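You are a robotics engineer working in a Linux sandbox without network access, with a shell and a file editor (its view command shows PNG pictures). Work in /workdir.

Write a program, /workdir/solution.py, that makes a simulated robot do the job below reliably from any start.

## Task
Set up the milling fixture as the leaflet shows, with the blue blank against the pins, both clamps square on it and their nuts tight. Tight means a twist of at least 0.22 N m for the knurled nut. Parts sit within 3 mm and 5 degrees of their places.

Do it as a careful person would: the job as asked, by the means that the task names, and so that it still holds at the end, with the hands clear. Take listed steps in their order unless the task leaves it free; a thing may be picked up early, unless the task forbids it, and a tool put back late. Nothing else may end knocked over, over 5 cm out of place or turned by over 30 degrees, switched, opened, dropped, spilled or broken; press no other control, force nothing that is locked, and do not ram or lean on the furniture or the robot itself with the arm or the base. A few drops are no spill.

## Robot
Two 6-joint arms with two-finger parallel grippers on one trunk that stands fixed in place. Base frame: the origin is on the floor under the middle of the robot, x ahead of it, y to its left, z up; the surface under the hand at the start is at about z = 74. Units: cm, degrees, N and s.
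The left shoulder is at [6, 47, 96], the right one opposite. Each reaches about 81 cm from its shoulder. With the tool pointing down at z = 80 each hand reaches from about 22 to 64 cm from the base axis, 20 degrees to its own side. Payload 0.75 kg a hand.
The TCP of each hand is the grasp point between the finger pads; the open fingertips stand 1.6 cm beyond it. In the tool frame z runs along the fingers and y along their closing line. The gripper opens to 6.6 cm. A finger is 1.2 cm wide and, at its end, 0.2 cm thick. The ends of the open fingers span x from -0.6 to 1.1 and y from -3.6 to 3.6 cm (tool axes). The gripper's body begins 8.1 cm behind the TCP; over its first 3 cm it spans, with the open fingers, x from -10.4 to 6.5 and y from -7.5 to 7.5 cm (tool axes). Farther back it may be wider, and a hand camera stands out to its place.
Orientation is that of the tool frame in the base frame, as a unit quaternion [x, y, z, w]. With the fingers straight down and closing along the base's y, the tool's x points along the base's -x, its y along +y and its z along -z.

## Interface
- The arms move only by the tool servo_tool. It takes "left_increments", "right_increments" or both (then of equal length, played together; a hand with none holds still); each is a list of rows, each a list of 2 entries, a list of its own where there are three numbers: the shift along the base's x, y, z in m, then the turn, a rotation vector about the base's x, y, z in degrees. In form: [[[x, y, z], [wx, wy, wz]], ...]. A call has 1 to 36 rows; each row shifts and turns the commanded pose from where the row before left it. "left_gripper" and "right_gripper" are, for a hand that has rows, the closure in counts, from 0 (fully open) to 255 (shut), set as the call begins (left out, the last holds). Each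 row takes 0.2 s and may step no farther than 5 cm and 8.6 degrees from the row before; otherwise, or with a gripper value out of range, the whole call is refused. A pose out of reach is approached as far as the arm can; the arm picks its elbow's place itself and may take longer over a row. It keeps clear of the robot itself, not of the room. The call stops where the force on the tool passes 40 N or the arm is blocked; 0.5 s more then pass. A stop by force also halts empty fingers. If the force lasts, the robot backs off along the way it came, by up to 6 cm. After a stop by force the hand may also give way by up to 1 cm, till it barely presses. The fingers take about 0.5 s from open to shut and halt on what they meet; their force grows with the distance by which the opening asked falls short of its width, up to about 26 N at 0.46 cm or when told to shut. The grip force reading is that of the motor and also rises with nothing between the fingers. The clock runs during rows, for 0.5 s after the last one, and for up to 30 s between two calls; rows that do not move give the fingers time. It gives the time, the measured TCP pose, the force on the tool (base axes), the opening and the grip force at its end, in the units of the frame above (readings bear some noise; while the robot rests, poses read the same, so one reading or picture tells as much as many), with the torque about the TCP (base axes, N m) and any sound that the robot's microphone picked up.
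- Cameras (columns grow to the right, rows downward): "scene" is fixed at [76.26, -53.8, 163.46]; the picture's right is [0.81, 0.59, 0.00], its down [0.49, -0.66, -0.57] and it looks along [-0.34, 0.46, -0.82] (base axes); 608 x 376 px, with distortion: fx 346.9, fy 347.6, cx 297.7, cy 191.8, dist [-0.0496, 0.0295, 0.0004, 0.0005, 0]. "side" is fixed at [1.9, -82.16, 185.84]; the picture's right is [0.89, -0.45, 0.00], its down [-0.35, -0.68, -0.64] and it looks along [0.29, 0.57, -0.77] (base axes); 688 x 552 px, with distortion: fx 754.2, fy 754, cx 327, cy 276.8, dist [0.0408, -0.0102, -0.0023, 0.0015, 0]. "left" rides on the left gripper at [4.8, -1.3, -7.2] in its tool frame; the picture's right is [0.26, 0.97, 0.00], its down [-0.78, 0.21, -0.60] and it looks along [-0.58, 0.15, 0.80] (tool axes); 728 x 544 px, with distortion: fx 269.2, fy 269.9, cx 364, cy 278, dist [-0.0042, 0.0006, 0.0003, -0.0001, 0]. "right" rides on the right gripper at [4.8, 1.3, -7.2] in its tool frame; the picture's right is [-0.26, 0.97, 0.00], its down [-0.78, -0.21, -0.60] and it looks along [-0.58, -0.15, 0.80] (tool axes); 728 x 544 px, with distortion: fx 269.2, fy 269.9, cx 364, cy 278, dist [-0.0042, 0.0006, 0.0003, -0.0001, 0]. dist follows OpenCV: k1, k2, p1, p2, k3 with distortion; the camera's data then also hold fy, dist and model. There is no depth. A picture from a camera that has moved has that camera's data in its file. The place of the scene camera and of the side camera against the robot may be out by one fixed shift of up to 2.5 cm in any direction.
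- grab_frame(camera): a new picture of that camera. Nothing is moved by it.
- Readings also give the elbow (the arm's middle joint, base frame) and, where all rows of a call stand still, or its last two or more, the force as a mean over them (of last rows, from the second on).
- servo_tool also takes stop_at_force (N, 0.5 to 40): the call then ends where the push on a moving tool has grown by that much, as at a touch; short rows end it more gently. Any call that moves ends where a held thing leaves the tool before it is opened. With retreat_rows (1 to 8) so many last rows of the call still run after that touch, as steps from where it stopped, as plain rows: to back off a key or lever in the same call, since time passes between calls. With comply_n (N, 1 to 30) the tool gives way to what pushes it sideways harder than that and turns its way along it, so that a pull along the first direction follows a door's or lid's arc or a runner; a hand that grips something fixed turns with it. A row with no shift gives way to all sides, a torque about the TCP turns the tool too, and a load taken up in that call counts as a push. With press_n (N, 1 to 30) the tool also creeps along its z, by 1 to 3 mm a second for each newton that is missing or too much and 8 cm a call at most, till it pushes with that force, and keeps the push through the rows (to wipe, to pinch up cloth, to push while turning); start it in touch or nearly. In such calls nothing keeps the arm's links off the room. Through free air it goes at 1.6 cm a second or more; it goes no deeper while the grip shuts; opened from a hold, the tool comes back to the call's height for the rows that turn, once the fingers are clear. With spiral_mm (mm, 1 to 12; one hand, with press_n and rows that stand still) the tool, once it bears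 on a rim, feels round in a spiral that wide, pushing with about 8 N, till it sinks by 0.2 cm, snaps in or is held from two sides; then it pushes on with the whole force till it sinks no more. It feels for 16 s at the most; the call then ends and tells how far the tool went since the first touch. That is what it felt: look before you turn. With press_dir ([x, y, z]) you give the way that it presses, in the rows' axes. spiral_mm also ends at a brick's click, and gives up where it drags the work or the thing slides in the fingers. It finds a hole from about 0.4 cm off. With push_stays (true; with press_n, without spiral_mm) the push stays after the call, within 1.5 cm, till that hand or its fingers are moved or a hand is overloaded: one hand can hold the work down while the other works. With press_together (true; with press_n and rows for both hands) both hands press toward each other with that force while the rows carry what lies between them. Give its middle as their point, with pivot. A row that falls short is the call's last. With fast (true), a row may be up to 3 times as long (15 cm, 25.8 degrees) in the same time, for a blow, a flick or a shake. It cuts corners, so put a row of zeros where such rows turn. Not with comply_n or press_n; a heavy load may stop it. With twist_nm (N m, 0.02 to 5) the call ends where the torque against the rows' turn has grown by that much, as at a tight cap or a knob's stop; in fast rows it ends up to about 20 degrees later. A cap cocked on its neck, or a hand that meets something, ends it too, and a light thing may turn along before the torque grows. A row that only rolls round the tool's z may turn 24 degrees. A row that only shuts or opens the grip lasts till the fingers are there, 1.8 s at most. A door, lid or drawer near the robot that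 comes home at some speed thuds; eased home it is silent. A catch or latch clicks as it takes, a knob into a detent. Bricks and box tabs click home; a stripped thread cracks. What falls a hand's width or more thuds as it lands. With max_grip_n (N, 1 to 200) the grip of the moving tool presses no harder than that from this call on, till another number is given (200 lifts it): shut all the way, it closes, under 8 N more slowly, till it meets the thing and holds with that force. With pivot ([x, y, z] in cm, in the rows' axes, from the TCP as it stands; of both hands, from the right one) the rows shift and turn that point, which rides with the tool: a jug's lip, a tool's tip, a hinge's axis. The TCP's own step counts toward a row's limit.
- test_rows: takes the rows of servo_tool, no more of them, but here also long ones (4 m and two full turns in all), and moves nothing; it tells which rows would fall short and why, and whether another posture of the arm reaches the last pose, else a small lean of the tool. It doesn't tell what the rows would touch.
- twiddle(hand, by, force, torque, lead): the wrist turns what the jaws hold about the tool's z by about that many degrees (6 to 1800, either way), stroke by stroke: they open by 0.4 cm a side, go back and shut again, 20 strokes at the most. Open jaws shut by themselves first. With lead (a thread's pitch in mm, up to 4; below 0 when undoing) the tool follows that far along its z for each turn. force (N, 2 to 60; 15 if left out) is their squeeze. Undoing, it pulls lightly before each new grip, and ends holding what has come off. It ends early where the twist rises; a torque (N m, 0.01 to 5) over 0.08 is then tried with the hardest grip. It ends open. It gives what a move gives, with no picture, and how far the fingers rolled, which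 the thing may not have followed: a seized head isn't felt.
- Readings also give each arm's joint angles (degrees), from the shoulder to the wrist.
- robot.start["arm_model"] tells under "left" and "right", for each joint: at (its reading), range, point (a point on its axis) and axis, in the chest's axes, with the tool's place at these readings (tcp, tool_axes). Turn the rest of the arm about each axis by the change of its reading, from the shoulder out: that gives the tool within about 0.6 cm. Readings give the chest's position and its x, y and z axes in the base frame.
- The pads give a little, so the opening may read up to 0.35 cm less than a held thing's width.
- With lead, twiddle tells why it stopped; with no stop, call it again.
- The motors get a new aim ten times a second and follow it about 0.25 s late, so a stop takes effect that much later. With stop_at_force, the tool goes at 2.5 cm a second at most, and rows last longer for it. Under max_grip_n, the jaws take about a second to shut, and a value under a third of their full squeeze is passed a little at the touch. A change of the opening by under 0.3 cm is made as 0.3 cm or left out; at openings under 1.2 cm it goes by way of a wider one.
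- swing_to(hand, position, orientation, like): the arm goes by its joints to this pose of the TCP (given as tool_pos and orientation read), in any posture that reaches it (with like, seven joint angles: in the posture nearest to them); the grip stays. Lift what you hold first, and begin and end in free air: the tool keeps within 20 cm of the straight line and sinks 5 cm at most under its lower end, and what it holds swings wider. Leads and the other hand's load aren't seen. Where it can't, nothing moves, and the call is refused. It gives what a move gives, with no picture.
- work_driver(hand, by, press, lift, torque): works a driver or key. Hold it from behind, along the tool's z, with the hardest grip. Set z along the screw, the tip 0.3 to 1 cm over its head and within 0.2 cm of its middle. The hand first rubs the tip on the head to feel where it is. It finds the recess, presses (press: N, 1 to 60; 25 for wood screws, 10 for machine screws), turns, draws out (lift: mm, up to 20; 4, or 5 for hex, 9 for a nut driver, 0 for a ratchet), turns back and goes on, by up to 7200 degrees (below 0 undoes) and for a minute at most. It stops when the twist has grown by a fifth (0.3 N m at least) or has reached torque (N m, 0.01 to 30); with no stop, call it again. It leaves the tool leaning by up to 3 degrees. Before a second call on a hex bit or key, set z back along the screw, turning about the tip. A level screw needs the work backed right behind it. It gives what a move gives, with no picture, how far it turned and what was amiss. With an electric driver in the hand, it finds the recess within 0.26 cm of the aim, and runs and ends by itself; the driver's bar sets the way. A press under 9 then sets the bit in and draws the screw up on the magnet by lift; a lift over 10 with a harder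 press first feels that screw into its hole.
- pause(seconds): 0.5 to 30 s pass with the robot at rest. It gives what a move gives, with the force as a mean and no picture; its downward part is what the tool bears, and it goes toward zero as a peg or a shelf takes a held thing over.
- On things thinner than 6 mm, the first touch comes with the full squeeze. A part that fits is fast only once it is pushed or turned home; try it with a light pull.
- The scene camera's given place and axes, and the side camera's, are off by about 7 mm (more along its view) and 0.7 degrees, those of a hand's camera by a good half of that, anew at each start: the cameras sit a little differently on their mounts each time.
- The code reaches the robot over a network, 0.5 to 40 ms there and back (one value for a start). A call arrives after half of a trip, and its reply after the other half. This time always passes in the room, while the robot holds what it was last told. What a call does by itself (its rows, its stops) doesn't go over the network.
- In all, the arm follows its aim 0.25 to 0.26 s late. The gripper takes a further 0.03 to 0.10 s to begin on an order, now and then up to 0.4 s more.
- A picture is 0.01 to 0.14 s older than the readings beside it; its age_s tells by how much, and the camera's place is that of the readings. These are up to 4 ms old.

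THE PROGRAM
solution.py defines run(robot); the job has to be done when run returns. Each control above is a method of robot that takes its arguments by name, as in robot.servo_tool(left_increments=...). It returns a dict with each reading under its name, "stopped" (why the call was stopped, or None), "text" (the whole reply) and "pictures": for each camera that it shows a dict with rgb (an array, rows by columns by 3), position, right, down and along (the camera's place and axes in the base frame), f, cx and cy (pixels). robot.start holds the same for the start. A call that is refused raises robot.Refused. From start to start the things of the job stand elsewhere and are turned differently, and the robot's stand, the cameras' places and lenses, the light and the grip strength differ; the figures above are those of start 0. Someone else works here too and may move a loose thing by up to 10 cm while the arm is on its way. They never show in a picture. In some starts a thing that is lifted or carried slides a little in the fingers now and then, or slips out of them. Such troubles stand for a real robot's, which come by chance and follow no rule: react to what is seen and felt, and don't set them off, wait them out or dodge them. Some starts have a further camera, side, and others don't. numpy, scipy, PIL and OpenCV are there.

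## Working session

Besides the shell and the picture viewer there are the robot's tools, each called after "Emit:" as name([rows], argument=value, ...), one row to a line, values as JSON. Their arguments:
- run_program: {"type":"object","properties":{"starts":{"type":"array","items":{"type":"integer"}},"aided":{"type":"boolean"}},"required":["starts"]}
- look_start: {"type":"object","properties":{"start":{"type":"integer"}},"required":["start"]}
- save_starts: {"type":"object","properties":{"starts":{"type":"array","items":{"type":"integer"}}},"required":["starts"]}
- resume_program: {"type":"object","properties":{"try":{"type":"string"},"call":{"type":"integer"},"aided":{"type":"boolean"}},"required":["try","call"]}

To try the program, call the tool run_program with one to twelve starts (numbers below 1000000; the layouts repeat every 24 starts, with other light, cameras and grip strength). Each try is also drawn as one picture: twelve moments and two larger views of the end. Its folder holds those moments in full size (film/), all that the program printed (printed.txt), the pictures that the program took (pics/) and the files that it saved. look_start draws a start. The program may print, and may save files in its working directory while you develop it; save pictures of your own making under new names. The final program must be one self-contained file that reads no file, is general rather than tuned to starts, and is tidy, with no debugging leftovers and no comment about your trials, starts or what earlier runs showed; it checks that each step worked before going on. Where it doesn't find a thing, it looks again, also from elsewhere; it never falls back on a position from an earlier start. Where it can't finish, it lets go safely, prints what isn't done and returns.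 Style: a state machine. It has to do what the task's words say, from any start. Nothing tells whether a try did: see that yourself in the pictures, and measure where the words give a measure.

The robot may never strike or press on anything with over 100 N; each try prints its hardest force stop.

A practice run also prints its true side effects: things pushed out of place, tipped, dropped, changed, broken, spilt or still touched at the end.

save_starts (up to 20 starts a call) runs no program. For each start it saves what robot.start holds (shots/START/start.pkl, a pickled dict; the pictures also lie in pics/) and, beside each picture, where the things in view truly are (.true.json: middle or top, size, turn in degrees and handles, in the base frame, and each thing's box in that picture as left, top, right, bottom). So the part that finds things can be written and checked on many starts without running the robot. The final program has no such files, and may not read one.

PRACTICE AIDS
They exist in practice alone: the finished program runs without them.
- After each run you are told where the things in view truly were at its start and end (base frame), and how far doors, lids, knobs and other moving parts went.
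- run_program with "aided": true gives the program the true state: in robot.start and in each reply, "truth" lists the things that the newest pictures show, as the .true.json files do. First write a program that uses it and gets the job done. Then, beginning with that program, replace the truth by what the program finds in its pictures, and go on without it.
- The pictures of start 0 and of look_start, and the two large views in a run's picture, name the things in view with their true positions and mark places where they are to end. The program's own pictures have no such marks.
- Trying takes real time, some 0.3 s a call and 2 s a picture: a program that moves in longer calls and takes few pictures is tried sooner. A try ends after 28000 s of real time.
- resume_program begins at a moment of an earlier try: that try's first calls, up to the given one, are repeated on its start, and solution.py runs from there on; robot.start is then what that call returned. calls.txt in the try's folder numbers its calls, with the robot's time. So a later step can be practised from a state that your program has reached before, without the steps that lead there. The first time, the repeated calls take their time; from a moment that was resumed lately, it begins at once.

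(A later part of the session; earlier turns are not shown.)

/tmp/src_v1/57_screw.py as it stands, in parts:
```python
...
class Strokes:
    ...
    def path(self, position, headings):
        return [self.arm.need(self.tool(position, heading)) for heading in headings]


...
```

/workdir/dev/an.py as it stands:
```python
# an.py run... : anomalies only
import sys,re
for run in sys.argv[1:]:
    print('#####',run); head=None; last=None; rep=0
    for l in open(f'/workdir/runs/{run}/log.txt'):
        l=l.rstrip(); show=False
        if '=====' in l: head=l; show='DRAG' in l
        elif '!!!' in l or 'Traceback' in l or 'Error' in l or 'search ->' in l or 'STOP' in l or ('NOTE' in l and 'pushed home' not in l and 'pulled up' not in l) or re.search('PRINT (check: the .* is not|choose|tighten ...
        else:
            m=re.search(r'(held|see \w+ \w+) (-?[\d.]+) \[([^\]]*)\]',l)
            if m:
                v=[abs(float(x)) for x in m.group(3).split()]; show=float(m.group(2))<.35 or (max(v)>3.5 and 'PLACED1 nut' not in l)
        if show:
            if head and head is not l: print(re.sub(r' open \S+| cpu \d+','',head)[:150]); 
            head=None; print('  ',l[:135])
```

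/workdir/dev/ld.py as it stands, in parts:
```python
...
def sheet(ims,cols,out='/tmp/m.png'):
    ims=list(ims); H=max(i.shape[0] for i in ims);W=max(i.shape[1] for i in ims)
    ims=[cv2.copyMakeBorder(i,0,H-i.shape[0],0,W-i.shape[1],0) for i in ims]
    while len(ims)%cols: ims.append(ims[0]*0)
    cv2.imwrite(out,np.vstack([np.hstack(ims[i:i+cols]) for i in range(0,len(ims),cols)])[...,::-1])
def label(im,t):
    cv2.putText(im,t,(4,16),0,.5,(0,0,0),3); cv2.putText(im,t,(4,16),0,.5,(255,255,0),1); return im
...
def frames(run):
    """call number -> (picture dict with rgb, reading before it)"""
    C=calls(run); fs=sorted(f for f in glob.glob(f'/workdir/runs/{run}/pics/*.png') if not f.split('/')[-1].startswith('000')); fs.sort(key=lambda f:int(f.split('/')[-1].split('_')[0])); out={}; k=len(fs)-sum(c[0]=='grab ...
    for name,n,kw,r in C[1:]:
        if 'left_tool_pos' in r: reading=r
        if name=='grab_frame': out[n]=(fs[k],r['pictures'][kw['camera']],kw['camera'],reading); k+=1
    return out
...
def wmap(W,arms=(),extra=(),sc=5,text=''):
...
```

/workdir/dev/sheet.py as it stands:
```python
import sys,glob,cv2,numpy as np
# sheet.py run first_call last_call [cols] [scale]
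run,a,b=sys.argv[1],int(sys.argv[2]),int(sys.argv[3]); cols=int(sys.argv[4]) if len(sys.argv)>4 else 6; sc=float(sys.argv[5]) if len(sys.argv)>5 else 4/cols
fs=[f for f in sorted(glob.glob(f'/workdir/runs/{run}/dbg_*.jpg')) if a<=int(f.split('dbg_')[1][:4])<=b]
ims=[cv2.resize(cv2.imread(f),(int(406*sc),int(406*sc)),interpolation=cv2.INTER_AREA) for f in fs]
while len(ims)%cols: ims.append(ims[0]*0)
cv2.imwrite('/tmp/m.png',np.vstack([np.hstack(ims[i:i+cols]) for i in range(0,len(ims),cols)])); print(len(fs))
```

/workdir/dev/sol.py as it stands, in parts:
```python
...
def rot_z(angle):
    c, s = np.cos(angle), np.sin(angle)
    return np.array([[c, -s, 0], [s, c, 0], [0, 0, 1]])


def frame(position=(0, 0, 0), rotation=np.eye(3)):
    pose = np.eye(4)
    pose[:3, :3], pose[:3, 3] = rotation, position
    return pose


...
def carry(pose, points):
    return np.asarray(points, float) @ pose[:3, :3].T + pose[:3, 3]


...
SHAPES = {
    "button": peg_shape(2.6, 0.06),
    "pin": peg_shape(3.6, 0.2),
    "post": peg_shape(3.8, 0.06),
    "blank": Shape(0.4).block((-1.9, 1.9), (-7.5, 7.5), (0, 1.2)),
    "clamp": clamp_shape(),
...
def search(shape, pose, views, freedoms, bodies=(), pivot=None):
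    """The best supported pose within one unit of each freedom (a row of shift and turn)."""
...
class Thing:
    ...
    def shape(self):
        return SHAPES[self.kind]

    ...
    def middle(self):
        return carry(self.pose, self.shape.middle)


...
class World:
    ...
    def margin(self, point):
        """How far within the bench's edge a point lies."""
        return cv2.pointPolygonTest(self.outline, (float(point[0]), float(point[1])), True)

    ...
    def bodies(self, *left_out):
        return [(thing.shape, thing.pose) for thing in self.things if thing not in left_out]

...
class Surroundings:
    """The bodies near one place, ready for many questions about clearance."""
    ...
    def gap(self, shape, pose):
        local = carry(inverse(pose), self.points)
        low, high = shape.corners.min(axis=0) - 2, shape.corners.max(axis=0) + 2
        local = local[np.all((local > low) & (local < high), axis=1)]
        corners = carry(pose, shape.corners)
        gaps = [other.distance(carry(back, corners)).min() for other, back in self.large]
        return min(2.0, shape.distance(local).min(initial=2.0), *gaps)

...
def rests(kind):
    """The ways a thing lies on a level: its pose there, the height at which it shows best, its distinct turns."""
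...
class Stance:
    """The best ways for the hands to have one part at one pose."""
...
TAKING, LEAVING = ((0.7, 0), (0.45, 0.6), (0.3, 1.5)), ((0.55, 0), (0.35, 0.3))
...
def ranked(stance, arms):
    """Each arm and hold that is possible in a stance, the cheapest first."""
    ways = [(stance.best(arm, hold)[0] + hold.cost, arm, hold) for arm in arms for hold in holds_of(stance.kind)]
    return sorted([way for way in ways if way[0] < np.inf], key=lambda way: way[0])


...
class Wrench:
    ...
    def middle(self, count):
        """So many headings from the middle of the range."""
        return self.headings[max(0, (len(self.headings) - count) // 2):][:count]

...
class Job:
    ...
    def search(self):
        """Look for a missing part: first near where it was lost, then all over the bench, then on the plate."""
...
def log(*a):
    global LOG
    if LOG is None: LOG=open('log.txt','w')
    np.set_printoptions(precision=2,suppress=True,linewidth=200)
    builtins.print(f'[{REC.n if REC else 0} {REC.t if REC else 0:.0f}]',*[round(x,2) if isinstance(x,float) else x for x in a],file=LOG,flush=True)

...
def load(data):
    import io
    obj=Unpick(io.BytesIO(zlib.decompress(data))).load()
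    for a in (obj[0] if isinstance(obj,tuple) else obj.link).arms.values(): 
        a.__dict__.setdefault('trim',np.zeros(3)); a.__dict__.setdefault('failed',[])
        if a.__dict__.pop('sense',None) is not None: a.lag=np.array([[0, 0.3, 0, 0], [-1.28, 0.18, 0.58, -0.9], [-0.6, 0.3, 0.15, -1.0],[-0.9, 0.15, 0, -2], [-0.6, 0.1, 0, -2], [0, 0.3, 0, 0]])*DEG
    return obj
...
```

```bash
cd /workdir; grep -E "=====|PRINT|NOTE|->" runs/048_start116/log.txt | cut -c1-230 | tail -60
```

```text
[66 88] survey -> CHOOSE [ 40.02 -14.84  76.41] [('leaflet', 75.9, -10.0, 87.3), ('stand', 38.4, 11.6, 75.1), ('board', 27.4, -40.8, 74.8), ('blank', 65.2, -41.8, 74.6), ('clamp', 41.0, -37.2, 74.7), ('clamp', 59.2, -25.7, 74.6), 
[66 88] ===== 0 button [ 61.62 -17.23  75.39] right cost 1.2 open 2.8/2.5 pick [ 61.65 -17.21  77.33] h30 l18 drop [ 39.06 -10.82  78.67] h30 l18  cpu 0
[87 133] ===== 1 button [32.18 26.99 75.4 ] left cost 2.3 open 2.8/2.5 pick [31.89 26.82 77.38] h30 l35 drop [ 36.85 -14.54  78.7 ] h-60 l35  cpu 0
[103 160] ===== 2 button [48.32 11.26 74.68] left cost 25.4 open 2.8/2.8 pick [48.76 11.38 75.72] h-166 l0 drop [41.04  1.5  75.75] h-0 l0 RELAY cpu 3
[119 189] ===== 2 button [41.64  1.2  74.69] right cost 8.2 open 2.0/2.5 pick [39.65  1.21 75.47] h180 l-40 drop [ 38.46 -18.29  78.71] h-45 l50  cpu 7
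[137 229] ===== 3 pin [38.38 11.6  76.7 ] left cost 1.1 open 2.8/2.5 pick [38.39 11.57 78.44] h-75 l18 drop [37.06 -6.87 78.97] h-60 l18  cpu 1
[155 255] ===== 4 pin [49.53 27.46 75.91] left cost 1.1 open 2.8/2.1 pick [49.42 27.43 77.69] h15 l25 drop [34.94 -8.77 79.  ] h-30 l25  cpu 0
[169 275] ===== 5 pin [28.88  4.43 74.99] right cost 16.1 open 2.8/2.8 pick [28.43  4.31 76.16] h15 l10 drop [38.57  1.32 75.89] h22 l10 RELAY cpu 3
[184 304] ===== 5 pin [38.95  1.39 74.67] right cost 9.6 open 2.0/2.5 pick [37.3   0.71 75.45] h-157 l-40 drop [ 35.39 -21.5   79.01] h120 l50  cpu 4
[201 336] ===== 6 post [53.45 -9.93 75.99] right cost 0.2 open 2.8/2.5 pick [53.47 -9.9  77.64] h45 l18 drop [ 45.07 -10.86  78.97] h-0 l18  cpu 0
[215 358] ===== 7 post [ 28.1  -14.68  75.98] right cost 0.3 open 2.8/2.5 pick [ 28.14 -14.68  77.63] h-0 l18 drop [ 45.05 -18.86  78.97] h-0 l18  cpu 0
[229 377] ===== 8 blank [ 65.22 -41.77  74.62] right cost 0.8 open 5.2/4.9 pick [ 65.23 -41.77  76.03] h56 l18 drop [ 37.62 -15.03  79.62] h90 l18  cpu 0
[249 405] ===== 9 clamp [ 59.18 -25.67  74.63] right cost 0.4 open 3.8/3.5 pick [ 59.17 -25.69  75.96] h56 l10 drop [ 42.24 -10.85  80.75] h180 l10  cpu 0
[254 415] PRINT pick: stopped in row 4 (right hand): the held thing left the tool; the commanded pose is now the measured one
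[257 418] recover -> SEARCH
[263 427] search -> CHOOSE [ 40.02 -14.84  76.41] [('clamp', 41.0, -37.2, 74.7), ('clamp', 62.0, -27.6, 74.6)]
[263 427] ===== 9 clamp [ 41.   -37.21  74.65] right cost 0.0 open 3.8/3.5 pick [ 41.55 -37.03  75.85] h19 l0 drop [ 42.81 -10.85  80.61] h-0 l0  cpu 0
[283 452] ===== 10 clamp [ 61.98 -27.58  74.63] right cost 0.6 open 3.8/3.5 pick [ 61.97 -27.6   75.97] h61 l10 drop [ 42.22 -18.85  80.75] h180 l10  cpu 0
[302 478] ===== 11 washer [ 28.27 -37.96  75.95] right cost 3.0 open 3.6/3.3 pick [ 28.54 -37.69  77.1 ] h45 l0 drop [ 41.3  -10.58  81.98] h45 l0  cpu 2
[318 503] ===== 12 washer [ 26.48 -43.7   75.92] right cost 3.5 open 3.6/3.3 pick [ 26.86 -43.7   77.07] h-0 l0 drop [ 41.28 -18.58  81.98] h45 l0  cpu 2
[332 527] ===== 13 nut [ 42.18 -43.73  74.88] right cost 0.0 open 4.4/4.1 pick [ 42.56 -43.73  76.08] h-0 l0 drop [ 41.3  -10.58  82.96] h45 l0  cpu 0
[467 784]  NOTE pulled up 0.53 [ 41.28 -10.47  82.58] h52 l0 arc 307.5
[469 787] tighten -> CHECK
[470 787] ===== 14 nut [ 50.21 -51.81  74.85] right cost 0.0 open 4.4/4.1 pick [ 50.59 -51.81  76.05] h-0 l0 drop [ 41.28 -18.58  82.96] h45 l0  cpu 0
[476 798] PRINT place: stopped in row 4 (right hand): the held thing left the tool; the commanded pose is now the measured one
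[479 801] recover -> SEARCH
[526 861]  NOTE on top plate [] cpu 1
[533 875]  NOTE on top stand [] cpu 1
[533 875] PRINT search: no nut is to be seen
[535 880] recover -> CHOOSE
[535 880] choose -> SEARCH
[575 931]  NOTE on top plate [] cpu 1
[582 945]  NOTE on top stand [] cpu 1
[582 945] PRINT search: no nut is to be seen
[584 951] recover -> CHOOSE
[584 951] choose -> SEARCH
[624 1000]  NOTE on top plate [] cpu 1
[631 1014]  NOTE on top stand [] cpu 1
[631 1014] PRINT search: no nut is to be seen
[633 1020] recover -> CHOOSE
[633 1020] choose -> SEARCH
[673 1069]  NOTE on top plate [] cpu 2
[680 1083]  NOTE on top stand [] cpu 1
[680 1083] PRINT search: no nut is to be seen
[680 1083] PRINT not done: a nut is not in its place
[681 1091] finish -> DONE
```

```bash
cd /workdir; awk -F'[][ ]' '$2<72' runs/048_start113/log.txt | cut -c1-330 | tail -12; python3 dev/an.py $(cd runs; ls -d 048_*) | cut -c1-200 | grep -v "start11[36]" | head -70
```

```text
[64 88] survey -> CHOOSE [49.98  4.74 76.46] [('leaflet', 85.2, 5.6, 87.4), ('stand', 49.3, 31.7, 75.1), ('board', 36.7, -18.2, 74.8), ('blank', 63.3, -23.2, 74.7), ('clamp', 61.6, -6.6, 74.7), ('clamp', 51.0, -18.3, 74.7), ('nut', 38.0, -34.0, 74.8), ('nut', 55.5, -38.8, 74.9), ('washer', 37.4, -21.1, 76.0), ('washer', 36.1, -1
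[64 88] ===== 0 button [60.78 11.39 75.43] left cost 1.5 open 2.8/2.5 pick [60.56 11.45 77.42] h-15 l30 drop [48.81  8.81 78.76] h-16 l30  cpu 0
[66 113]  see PICK button 0.02 [-7.5 -6.7 -1.5] 0.0 trim [0. 0. 0.]
[66 113] pick -> SEARCH
##### 048_start112
[98 155] ===== 2 button [63.41 20.52 75.35] left cost 1.3 pick [63.31 20.58 77.34] h-30 l25 drop [44.37  5.9  78.66] h-30 l25 
   [100 161]  see PICK button 0.05 [2.5 1.2 0.8] 0.0 trim [0. 0. 0.]
   [106 170] search -> CHOOSE [45.49  9.84 76.37] [('button', 55.4, 16.2, 74.7)]
[149 247] ===== 4 pin [38.53 43.48 76.61] left cost 1.8 pick [38.55 43.52 78.36] h60 l18 drop [40.56 15.88 78.93] h15 l18 
   [203 322]  NOTE on top plate [] cpu 41
   [209 362]  NOTE on top stand [] cpu 22
   [209 362] !!! TROUBLE search no pin is to be seen
   [245 431] search -> CHOOSE [45.49  9.84 76.37] [('pin', 27.2, 44.8, 74.7)]
[258 459] ===== 5 pin [31.62  6.42 74.59] left cost 2.8 pick [31.64  8.1  75.24] h89 l-40 drop [39.89  3.55 78.86] h30 l50 
   [260 468]  see PICK pin 0.50 [ 3.6 -0.   1.2] 1.4 trim [0. 0. 0.]
[64 88] ===== 0 button [60.78 11.39 75.43] left cost 1.5 pick [60.56 11.45 77.42] h-15 l30 drop [48.81  8.81 78.76] h-16 l30 
   [66 113]  see PICK button 0.02 [-7.5 -6.7 -1.5] 0.0 trim [0. 0. 0.]
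   [72 123] search -> CHOOSE [49.98  4.74 76.46] [('button', 60.6, 16.3, 75.4), ('button', 66.7, 17.9, 75.4), ('button', 65.1, 3.2, 74.8)]
[86 143] ===== 1 button [66.75 17.86 75.44] left cost 1.7 pick [66.46 18.02 77.42] h-30 l35 drop [46.65  4.87 78.75] h-16 l35 
   [101 164] PRINT choose: no hand can get at the button
   [107 174] search -> CHOOSE [49.98  4.74 76.46] [('button', 65.1, 3.2, 74.8)]
   [107 174] PRINT choose: no hand can get at the button
   [153 235]  NOTE on top plate [array([54.75,  0.23, 76.75])] cpu 41
   [153 235] search -> CHOOSE [49.98  4.74 76.46] [('button', 54.7, 0.2, 76.8)]
   [153 235] PRINT choose: no hand can get at the button
   [199 326]  NOTE on top plate [array([54.74,  0.26, 76.77])] cpu 41
   [199 326] search -> CHOOSE [49.98  4.74 76.46] [('button', 54.7, 0.3, 76.8)]
   [199 326] PRINT choose: no hand can get at the button
   [245 414]  NOTE on top plate [array([54.75,  0.24, 76.74])] cpu 40
   [251 454]  NOTE on top stand [] cpu 20
   [251 454] !!! TROUBLE search no button is to be seen
[249 405] ===== 9 clamp [ 59.18 -25.67  74.63] right cost 0.4 pick [ 59.17 -25.69  75.96] h56 l10 drop [ 42.24 -10.85  80.75] h180 l10 
   [254 415] !!! TROUBLE pick stopped in row 4 (right hand): the held thing left the tool; the commanded pose is now the measured one
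   [263 427] search -> CHOOSE [ 40.02 -14.84  76.41] [('clamp', 41.0, -37.2, 74.7), ('clamp', 62.0, -27.6, 74.6)]
[470 787] ===== 14 nut [ 50.21 -51.81  74.85] right cost 0.0 pick [ 50.59 -51.81  76.05] h-0 l0 drop [ 41.28 -18.58  82.96] h45 l0 
   [476 798] !!! TROUBLE place stopped in row 4 (right hand): the held thing left the tool; the commanded pose is now the measured one
   [526 861]  NOTE on top plate [] cpu 1
   [533 875]  NOTE on top stand [] cpu 1
   [533 875] !!! TROUBLE search no nut is to be seen
   [575 931]  NOTE on top plate [] cpu 1
   [582 945]  NOTE on top stand [] cpu 1
   [582 945] !!! TROUBLE search no nut is to be seen
   [624 1000]  NOTE on top plate [] cpu 1
   [631 1014]  NOTE on top stand [] cpu 1
   [631 1014] !!! TROUBLE search no nut is to be seen
   [673 1069]  NOTE on top plate [] cpu 2
   [680 1083]  NOTE on top stand [] cpu 1
   [680 1083] !!! TROUBLE search no nut is to be seen
##### 048_start117
[317 465] ===== 10 clamp [28.98 -6.06 74.62] left cost 0.1 pick [28.97 -6.44 75.95] h-90 l10 drop [47.8   6.51 80.77] h1 l10 
   [320 475]  see PICK clamp 0.02 [-8.2 -9.5  3. ] -5.7 trim [0. 0. 0.]
   [327 489] search -> CHOOSE [45.17 10.48 76.43] [('clamp', 35.2, -3.3, 74.6)]
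##### 048_start118
[64 86] ===== 0 button [37.89  6.85 75.28] left cost 1.1 pick [37.91  6.82 77.23] h-60 l18 drop [49.32  3.62 78.56] h-30 l18 
   [66 110]  see PICK button 0.02 [-2.7 -1.7  0.2] 0.0 trim [0. 0. 0.]
   [72 119] search -> CHOOSE [50.27 -0.37 76.3 ] [('button', 36.5, 20.1, 75.3), ('button', 39.7, 1.7, 74.6), ('button', 32.5, 15.2, 74.7)]
   [233 360] ===== DRAG blank [ 66.61 -29.28  74.54] right 1.17 [ 66.73 -29.25  76.96] h16 l25 [-5.76 -1.68  0.  ]
   [245 383] search -> CHOOSE [50.27 -0.37 76.3 ] [('blank', 60.7, -30.9, 74.4)]
##### 048_start119
[62 85] ===== 0 button [43.15 12.99 75.35] left cost 1.1 pick [43.18 12.97 77.3 ] h-30 l18 drop [54.16  8.85 78.62] h-30 l18 
   [64 106]  see PICK button 0.03 [-5.2 -5.3 -1.1] 0.0 trim [0. 0. 0.]
   [70 114] search -> CHOOSE [55.11  4.87 76.37] [('button', 43.0, 36.1, 75.3), ('button', 39.9, 25.5, 75.4), ('button', 37.4, 15.6, 74.7)
   [236 364] ===== DRAG blank [ 73.66 -23.87  74.54] right 17.54 [ 74.17 -30.11  76.92] h14 l42 [-3.54 -4.85  0.  ]
   [248 387] search -> CHOOSE [55.11  4.87 76.37] [('blank', 71.2, -27.0, 74.5)]
   [248 387] ===== DRAG blank [ 71.19 -27.02  74.5 ] right 2.51 [ 71.08 -33.24  76.92] h12 l32 [-8.56  2.78  0.  ]
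   [260 411] search -> CHOOSE [55.11  4.87 76.37] [('blank', 65.7, -25.5, 74.5)]
##### 048_start121
   [225 326] ===== DRAG blank [ 70.18 -40.98  74.57] right 1.3 [ 68.74 -46.98  76.99] h0 l25 [-5.97 -0.56  0.  ]
   [237 350] search -> CHOOSE [55.29 -0.46 76.36] [('blank', 66.3, -41.4, 74.5)]
[292 438] ===== 10 clamp [ 59.11 -31.41  74.6 ] right cost 1.1 pick [ 59.03 -31.73  76.03] h76 l40 drop [57.12 -4.47 80.78] h-1 l40 
   [298 453] !!! TROUBLE pick stopped in row 4 (right hand): the held thing left the tool; the commanded pose is now the measured one
   [307 466] search -> CHOOSE [55.29 -0.46 76.36] [('clamp', 58.8, -31.4, 74.6)]
##### 048_start123
##### 048_start124
```

```bash
cd /workdir; python3 dev/sheet.py 048_start116 249 302 5; cp /tmp/m.png /tmp/m1.png; python3 - <<'E'
import sys; sys.path.insert(0,'/workdir/dev')
from ld import *
F=frames('048_start116'); ks=[k for k in F if 479<=k<=487]; print(ks)
sheet([label(cv2.imread(F[k][0])[...,::-1].copy(),str(k)) for k in ks[:3]],3,'/tmp/m2.png')
E
```

```text
10
[481, 483, 485]
```

View /tmp/m1.png

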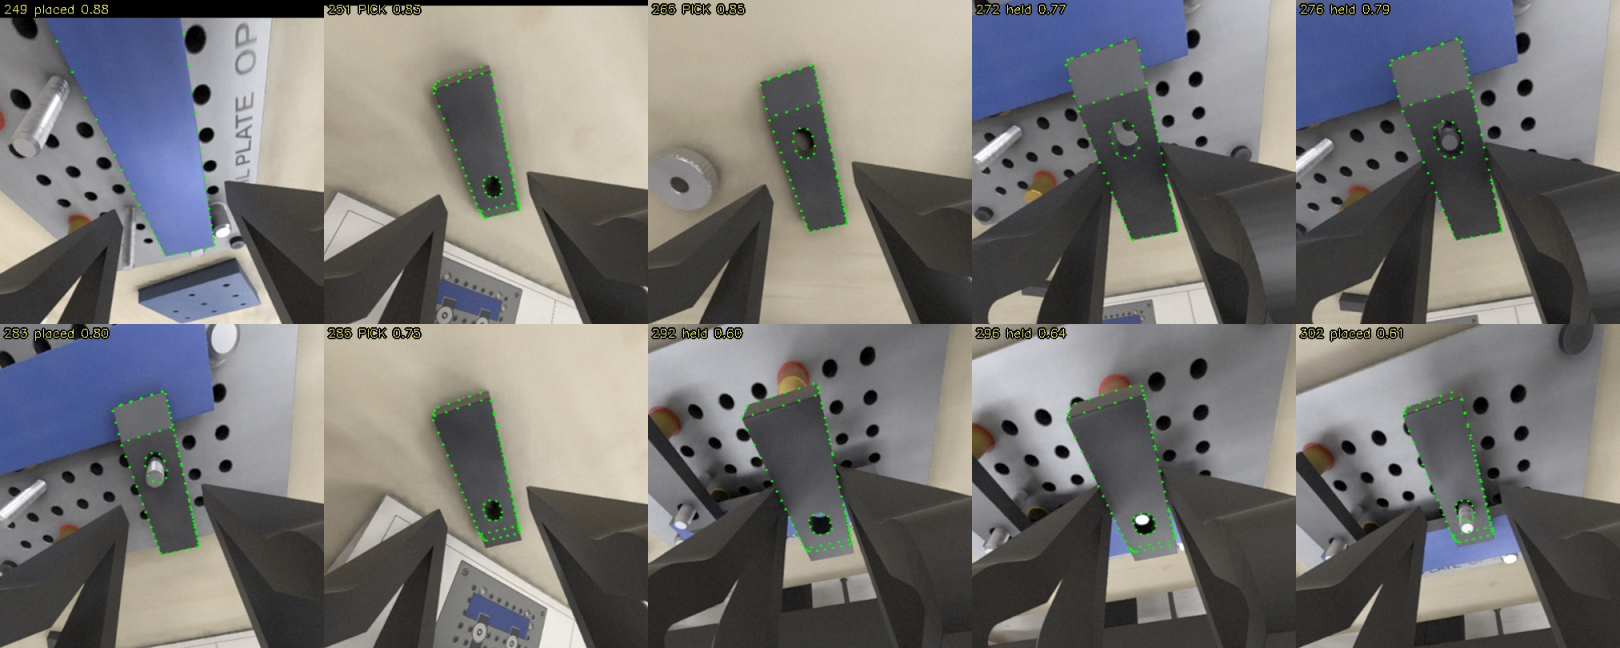

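View /tmp/m2.png

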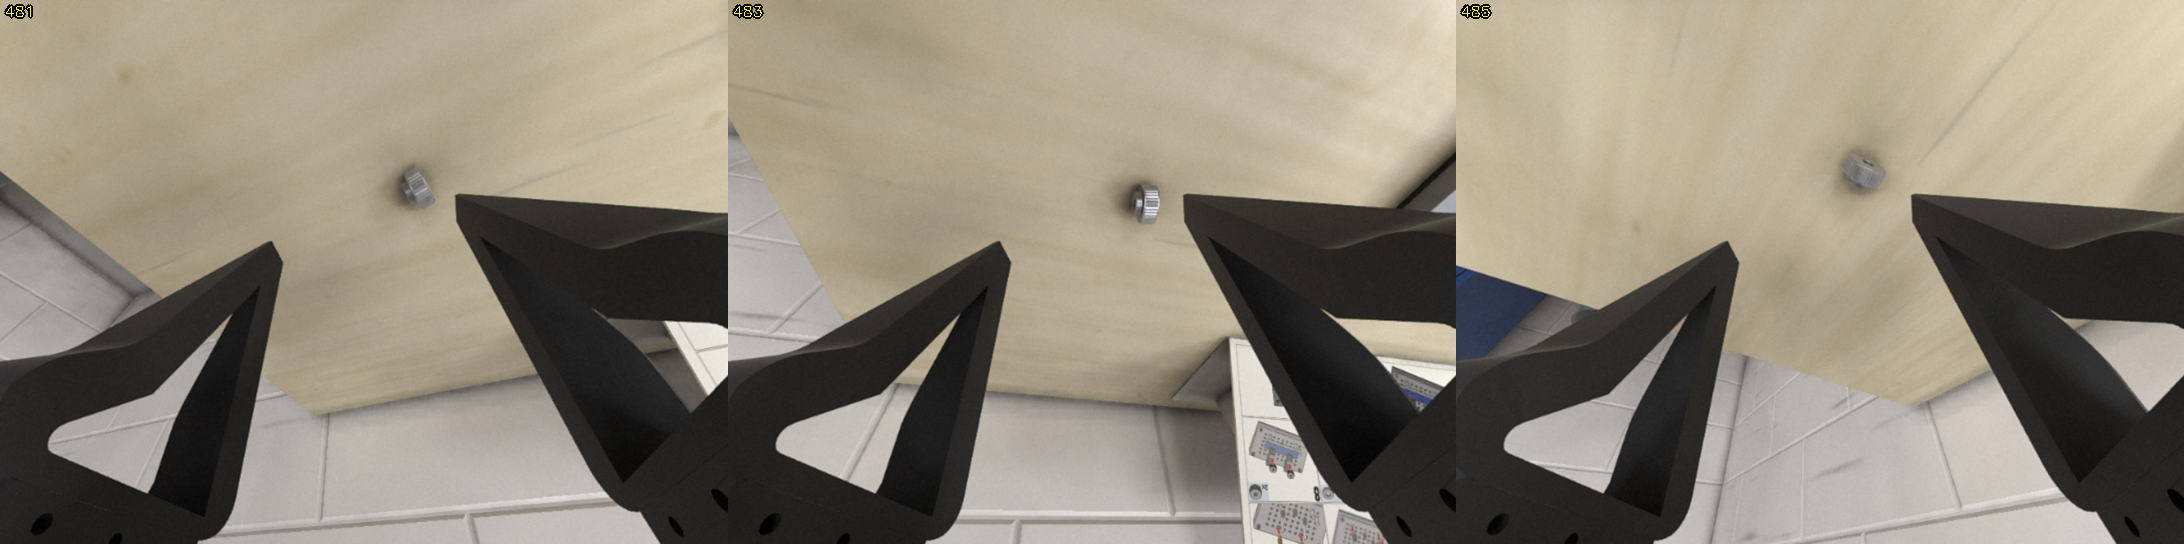

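```bash
cd /workdir; cat > dev/t60.py <<'E'
import re,glob,sys
for f in sorted(glob.glob('/workdir/runs/0*/log.txt')):
    run=f.split('/')[-2]
    if run[:3] not in sys.argv[1:]: continue
    blocks=re.split(r'\n(?=\[\d+ \d+\] =====)',open(f).read())
    for i,b in enumerate(blocks[1:],1):
        h=b.split('\n')[0]
        m=re.search(r'\[(\d+) \d+\] ===== (\d+|DRAG) (\w+) (\[.*?\])',h)
        why='slip' if 'left the tool' in b or 'left the fingers' in b else 'moved' if re.search(r'(pick|drag) -> SEARCH',b) and (m[2]!='DRAG' or ' press' not in b) else None
        if why:
            s=re.findall(r'search -> \w+ \[.*?\] (.*)',b)
            print(why,run,m[1],m[2],m[3],m[4],'->',re.sub(r"'\w+', ",'',s[0][:110]) if s else None)
E
python3 dev/t60.py 026 030 032 035 045 046 047 048 | sort -s -k1,1 | cut -c1-150
```

```text
moved 026_start36 249 9 clamp [31.38 -1.19 74.56] -> [(51.0, -18.7, 74.6), (28.1, 3.5, 74.6)]
moved 026_start39 56 0 button [53.96  2.94 75.29] -> [(43.8, 13.4, 75.3), (31.5, 1.4, 75.3), (57.4, -2.3, 74.6)]
moved 026_start41 494 14 nut [ 55.53 -38.75  74.82] -> [(51.5, -32.0, 75.0)]
moved 026_start42 58 0 button [28.21 -9.42 75.34] -> [(33.1, 8.5, 75.3), (60.3, 23.2, 75.4), (27.3, -14.9, 74.7)]
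moved 030_start48 108 2 button [33.55 24.81 75.26] -> [(39.3, 30.2, 74.7)]
moved 030_start49 591 9 clamp [38.97 -6.05 74.48] -> [(59.1, -31.5, 74.6), (45.3, 0.6, 74.4)]
moved 032_start61 508 14 nut [ 47.7  -35.19  74.82] -> [(53.3, -35.1, 74.8)]
moved 035_start69 90 1 button [59.01 17.23 75.4 ] -> [(46.6, 48.9, 75.4), (60.4, 24.9, 74.8)]
moved 046_start80 103 2 button [31.86 44.94 75.34] -> [(33.4, 54.7, 74.7)]
moved 046_start84 66 0 button [66.01 24.37 75.41] -> [(34.0, 49.4, 75.4), (65.6, 28.3, 75.4), (57.9, 20.2, 74.7)]
moved 046_start89 64 0 button [60.78 11.36 75.34] -> [(60.5, 16.3, 75.4), (66.7, 17.8, 75.4), (64.5, 16.0, 74.7)]
moved 046_start91 242 DRAG blank [ 69.87 -28.32  74.6 ] -> [(71.8, -20.8, 74.6)]
moved 047_start92 64 0 button [ 61.67 -17.21  75.43] -> [(32.3, 27.0, 75.3), (48.4, 11.3, 74.7), (55.3, -14.2, 74.9)]
moved 047_start93 82 1 button [58.97 17.27 75.4 ] -> [(46.6, 48.9, 75.5), (62.5, 26.5, 74.8)]
moved 048_start112 98 2 button [63.41 20.52 75.35] -> [(55.4, 16.2, 74.7)]
moved 048_start113 64 0 button [60.78 11.39 75.43] -> [(60.6, 16.3, 75.4), (66.7, 17.9, 75.4), (65.1, 3.2, 74.8)]
moved 048_start117 317 10 clamp [28.98 -6.06 74.62] -> [(35.2, -3.3, 74.6)]
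moved 048_start118 64 0 button [37.89  6.85 75.28] -> [(36.5, 20.1, 75.3), (39.7, 1.7, 74.6), (32.5, 15.2, 74.7)]
moved 048_start119 62 0 button [43.15 12.99 75.35] -> [(43.0, 36.1, 75.3), (39.9, 25.5, 75.4), (37.4, 15.6, 74.7)]
moved 048_start140 64 0 button [ 61.65 -17.19  75.41] -> [(32.1, 27.0, 75.3), (48.3, 11.3, 74.7), (59.0, -10.2, 74.8)]
slip 026_start40 170 5 pin [33.92  1.56 74.74] -> [(29.8, 5.8, 74.7)]
slip 030_start44 297 9 clamp [ 59.24 -25.65  74.64] -> [(41.1, -37.2, 74.6), (59.3, -25.6, 74.6)]
slip 030_start46 259 9 clamp [33.86 -6.02 74.49] -> [(63.6, -16.5, 74.5), (34.4, -6.0, 74.6)]
slip 030_start46 352 13 nut [ 51.62 -23.29  74.79] -> [(56.8, -44.5, 74.7)]
slip 032_start61 188 8 blank [ 54.81 -22.32  74.58] -> [(55.6, -23.7, 74.5)]
slip 032_start61 219 8 blank [31.54  1.3  74.56] -> [(30.5, -1.4, 74.6)]
slip 032_start61 276 9 clamp [31.51 -3.49 74.53] -> [(52.3, -14.6, 74.6), (31.2, -3.9, 74.6)]
slip 035_start69 277 8 blank [ 67.58 -20.02  74.67] -> [(54.7, -3.2, 74.6)]
slip 046_start81 286 10 clamp [ 41.49 -36.84  74.53] -> [(44.0, -36.6, 74.5)]
slip 047_start103 385 13 nut [ 57.47 -26.64  74.84] -> [(50.2, -42.0, 74.8), (57.5, -26.5, 74.7)]
slip 047_start92 574 14 nut [ 50.3  -51.86  74.92] -> [(50.2, -51.8, 74.9)]
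slip 047_start93 123 2 button [31.43  6.31 74.83] -> [(34.7, 6.6, 74.8)]
slip 047_start95 356 8 blank [ 65.55 -24.89  74.5 ] -> [(66.1, -24.9, 74.5)]
slip 047_start99 301 10 clamp [ 45.03 -14.19  74.57] -> [(42.9, -15.1, 74.5)]
slip 048_start116 249 9 clamp [ 59.18 -25.67  74.63] -> [(41.0, -37.2, 74.7), (62.0, -27.6, 74.6)]
slip 048_start116 470 14 nut [ 50.21 -51.81  74.85] -> None
slip 048_start121 292 10 clamp [ 59.11 -31.41  74.6 ] -> [(58.8, -31.4, 74.6)]
```

```bash
cd /workdir; cat > dev/t61.py <<'E'
# Monte Carlo: buttons moved by 5..10 cm and lying; which can be picked?
import sys,re,glob; sys.path.insert(0,'/workdir/dev')
from ld import *
k=int(sys.argv[1]); out=[]
for s in range(80,104)[k::2]:
    run=f"{'046' if s<92 else '047'}_start{s}"; rng=np.random.default_rng(s)
    job=S.load(open(sorted(glob.glob(f'/workdir/runs/{run}/state_*.pkz'))[0],'rb').read()); W=job.world
    bad=n=0
    for i,part in enumerate(W.things):
        if part.kind!='button' or part.middle[2]>75.8: continue
        home=part.pose; c=0
        for t in range(60):
            a,r=rng.uniform(0,2*np.pi),rng.uniform(5,10)
            spot=np.r_[carry(home,part.shape.middle)[:2]+r*np.array([np.cos(a),np.sin(a)]),W.bench]
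            pose=frame(spot,rot_z(rng.uniform(0,2*np.pi)))@rests('button')[-1][0]
            if W.margin(spot)<3 or Surroundings(W.bodies(part),spot).gap(part.shape,pose)<0.4: continue
            part.pose=pose; ways=ranked(Stance(W,part,pose,TAKING),job.arms); n+=1; c+=1
            out.append((run,i,pose,ways[0][0] if ways else np.inf)); bad+=not ways
            part.pose=home
            if c>=12: break
    print(run,bad,n,flush=True)
pickle.dump(out,open(f'/tmp/mc{k}.pkl','wb'))
E
time (python3 dev/t61.py 0 > /tmp/a0 2>&1 & python3 dev/t61.py 1 > /tmp/a1 2>&1; wait); cat /tmp/a0 /tmp/a1 | sort | tr '\n' ';'
```

```text
046_start80 1 36;046_start81 7 36;046_start82 11 36;046_start83 0 36;046_start84 1 36;046_start85 0 36;046_start86 4 36;046_start87 4 36;046_start88 8 36;046_start89 14 36;046_start90 0 36;046_start91 0 36;047_start100 0 36;047_start101 0 36;047_start102 0 24;047_start103 1 36;047_start92 0 36;047_start93 0 36;047_start94 0 36;047_start95 0 36;047_start96 1 36;047_start97 1 36;047_start98 2 36;047_start99 0 36;
real	1m33.375s
user	2m47.386s
sys	0m0.238s
```

```bash
cd /workdir; cat > dev/t62.py <<'E'
import sys,re,glob; sys.path.insert(0,'/workdir/dev')
from ld import *
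D=sum([pickle.load(open(f'/tmp/mc{k}.pkl','rb')) for k in (0,1)],[]); ims=[]
for run in sorted({d[0] for d in D if d[3]==np.inf}):
    job=S.load(open(sorted(glob.glob(f'/workdir/runs/{run}/state_*.pkz'))[0],'rb').read()); W=job.world
    bad=[d for d in D if d[0]==run and d[3]==np.inf]
    print(run,sorted(round(min(np.linalg.norm((a.shoulder-carry(d[2],SHAPES['button'].middle))[:2]) for a in job.arms),1) for d in bad))
    ims.append(wmap(W,job.arms,[(SHAPES['button'],d[2]) for d in bad],text=run)[:,:450])
sheet(ims,4)
E
python3 dev/t62.py | sed 's/np.float64//g'
```

```text
046_start80 [(42.5)]
046_start81 [(66.1), (66.9), (71.1), (71.4), (74.3), (74.5), (75.0)]
046_start82 [(64.0), (68.7), (71.6), (71.7), (71.7), (72.4), (73.4), (73.6), (74.1), (75.7), (76.5)]
046_start84 [(71.6)]
046_start86 [(71.3), (73.7), (74.8), (75.1)]
046_start87 [(61.8), (70.9), (71.8), (72.8)]
046_start88 [(61.0), (65.3), (68.6), (71.6), (72.0), (73.3), (73.4), (73.5)]
046_start89 [(67.8), (68.2), (68.2), (68.8), (68.9), (69.2), (69.8), (70.0), (70.4), (70.7), (72.2), (73.2), (73.3), (73.6)]
047_start103 [(34.8)]
047_start96 [(57.6)]
047_start97 [(59.2)]
047_start98 [(32.2), (57.3)]
```

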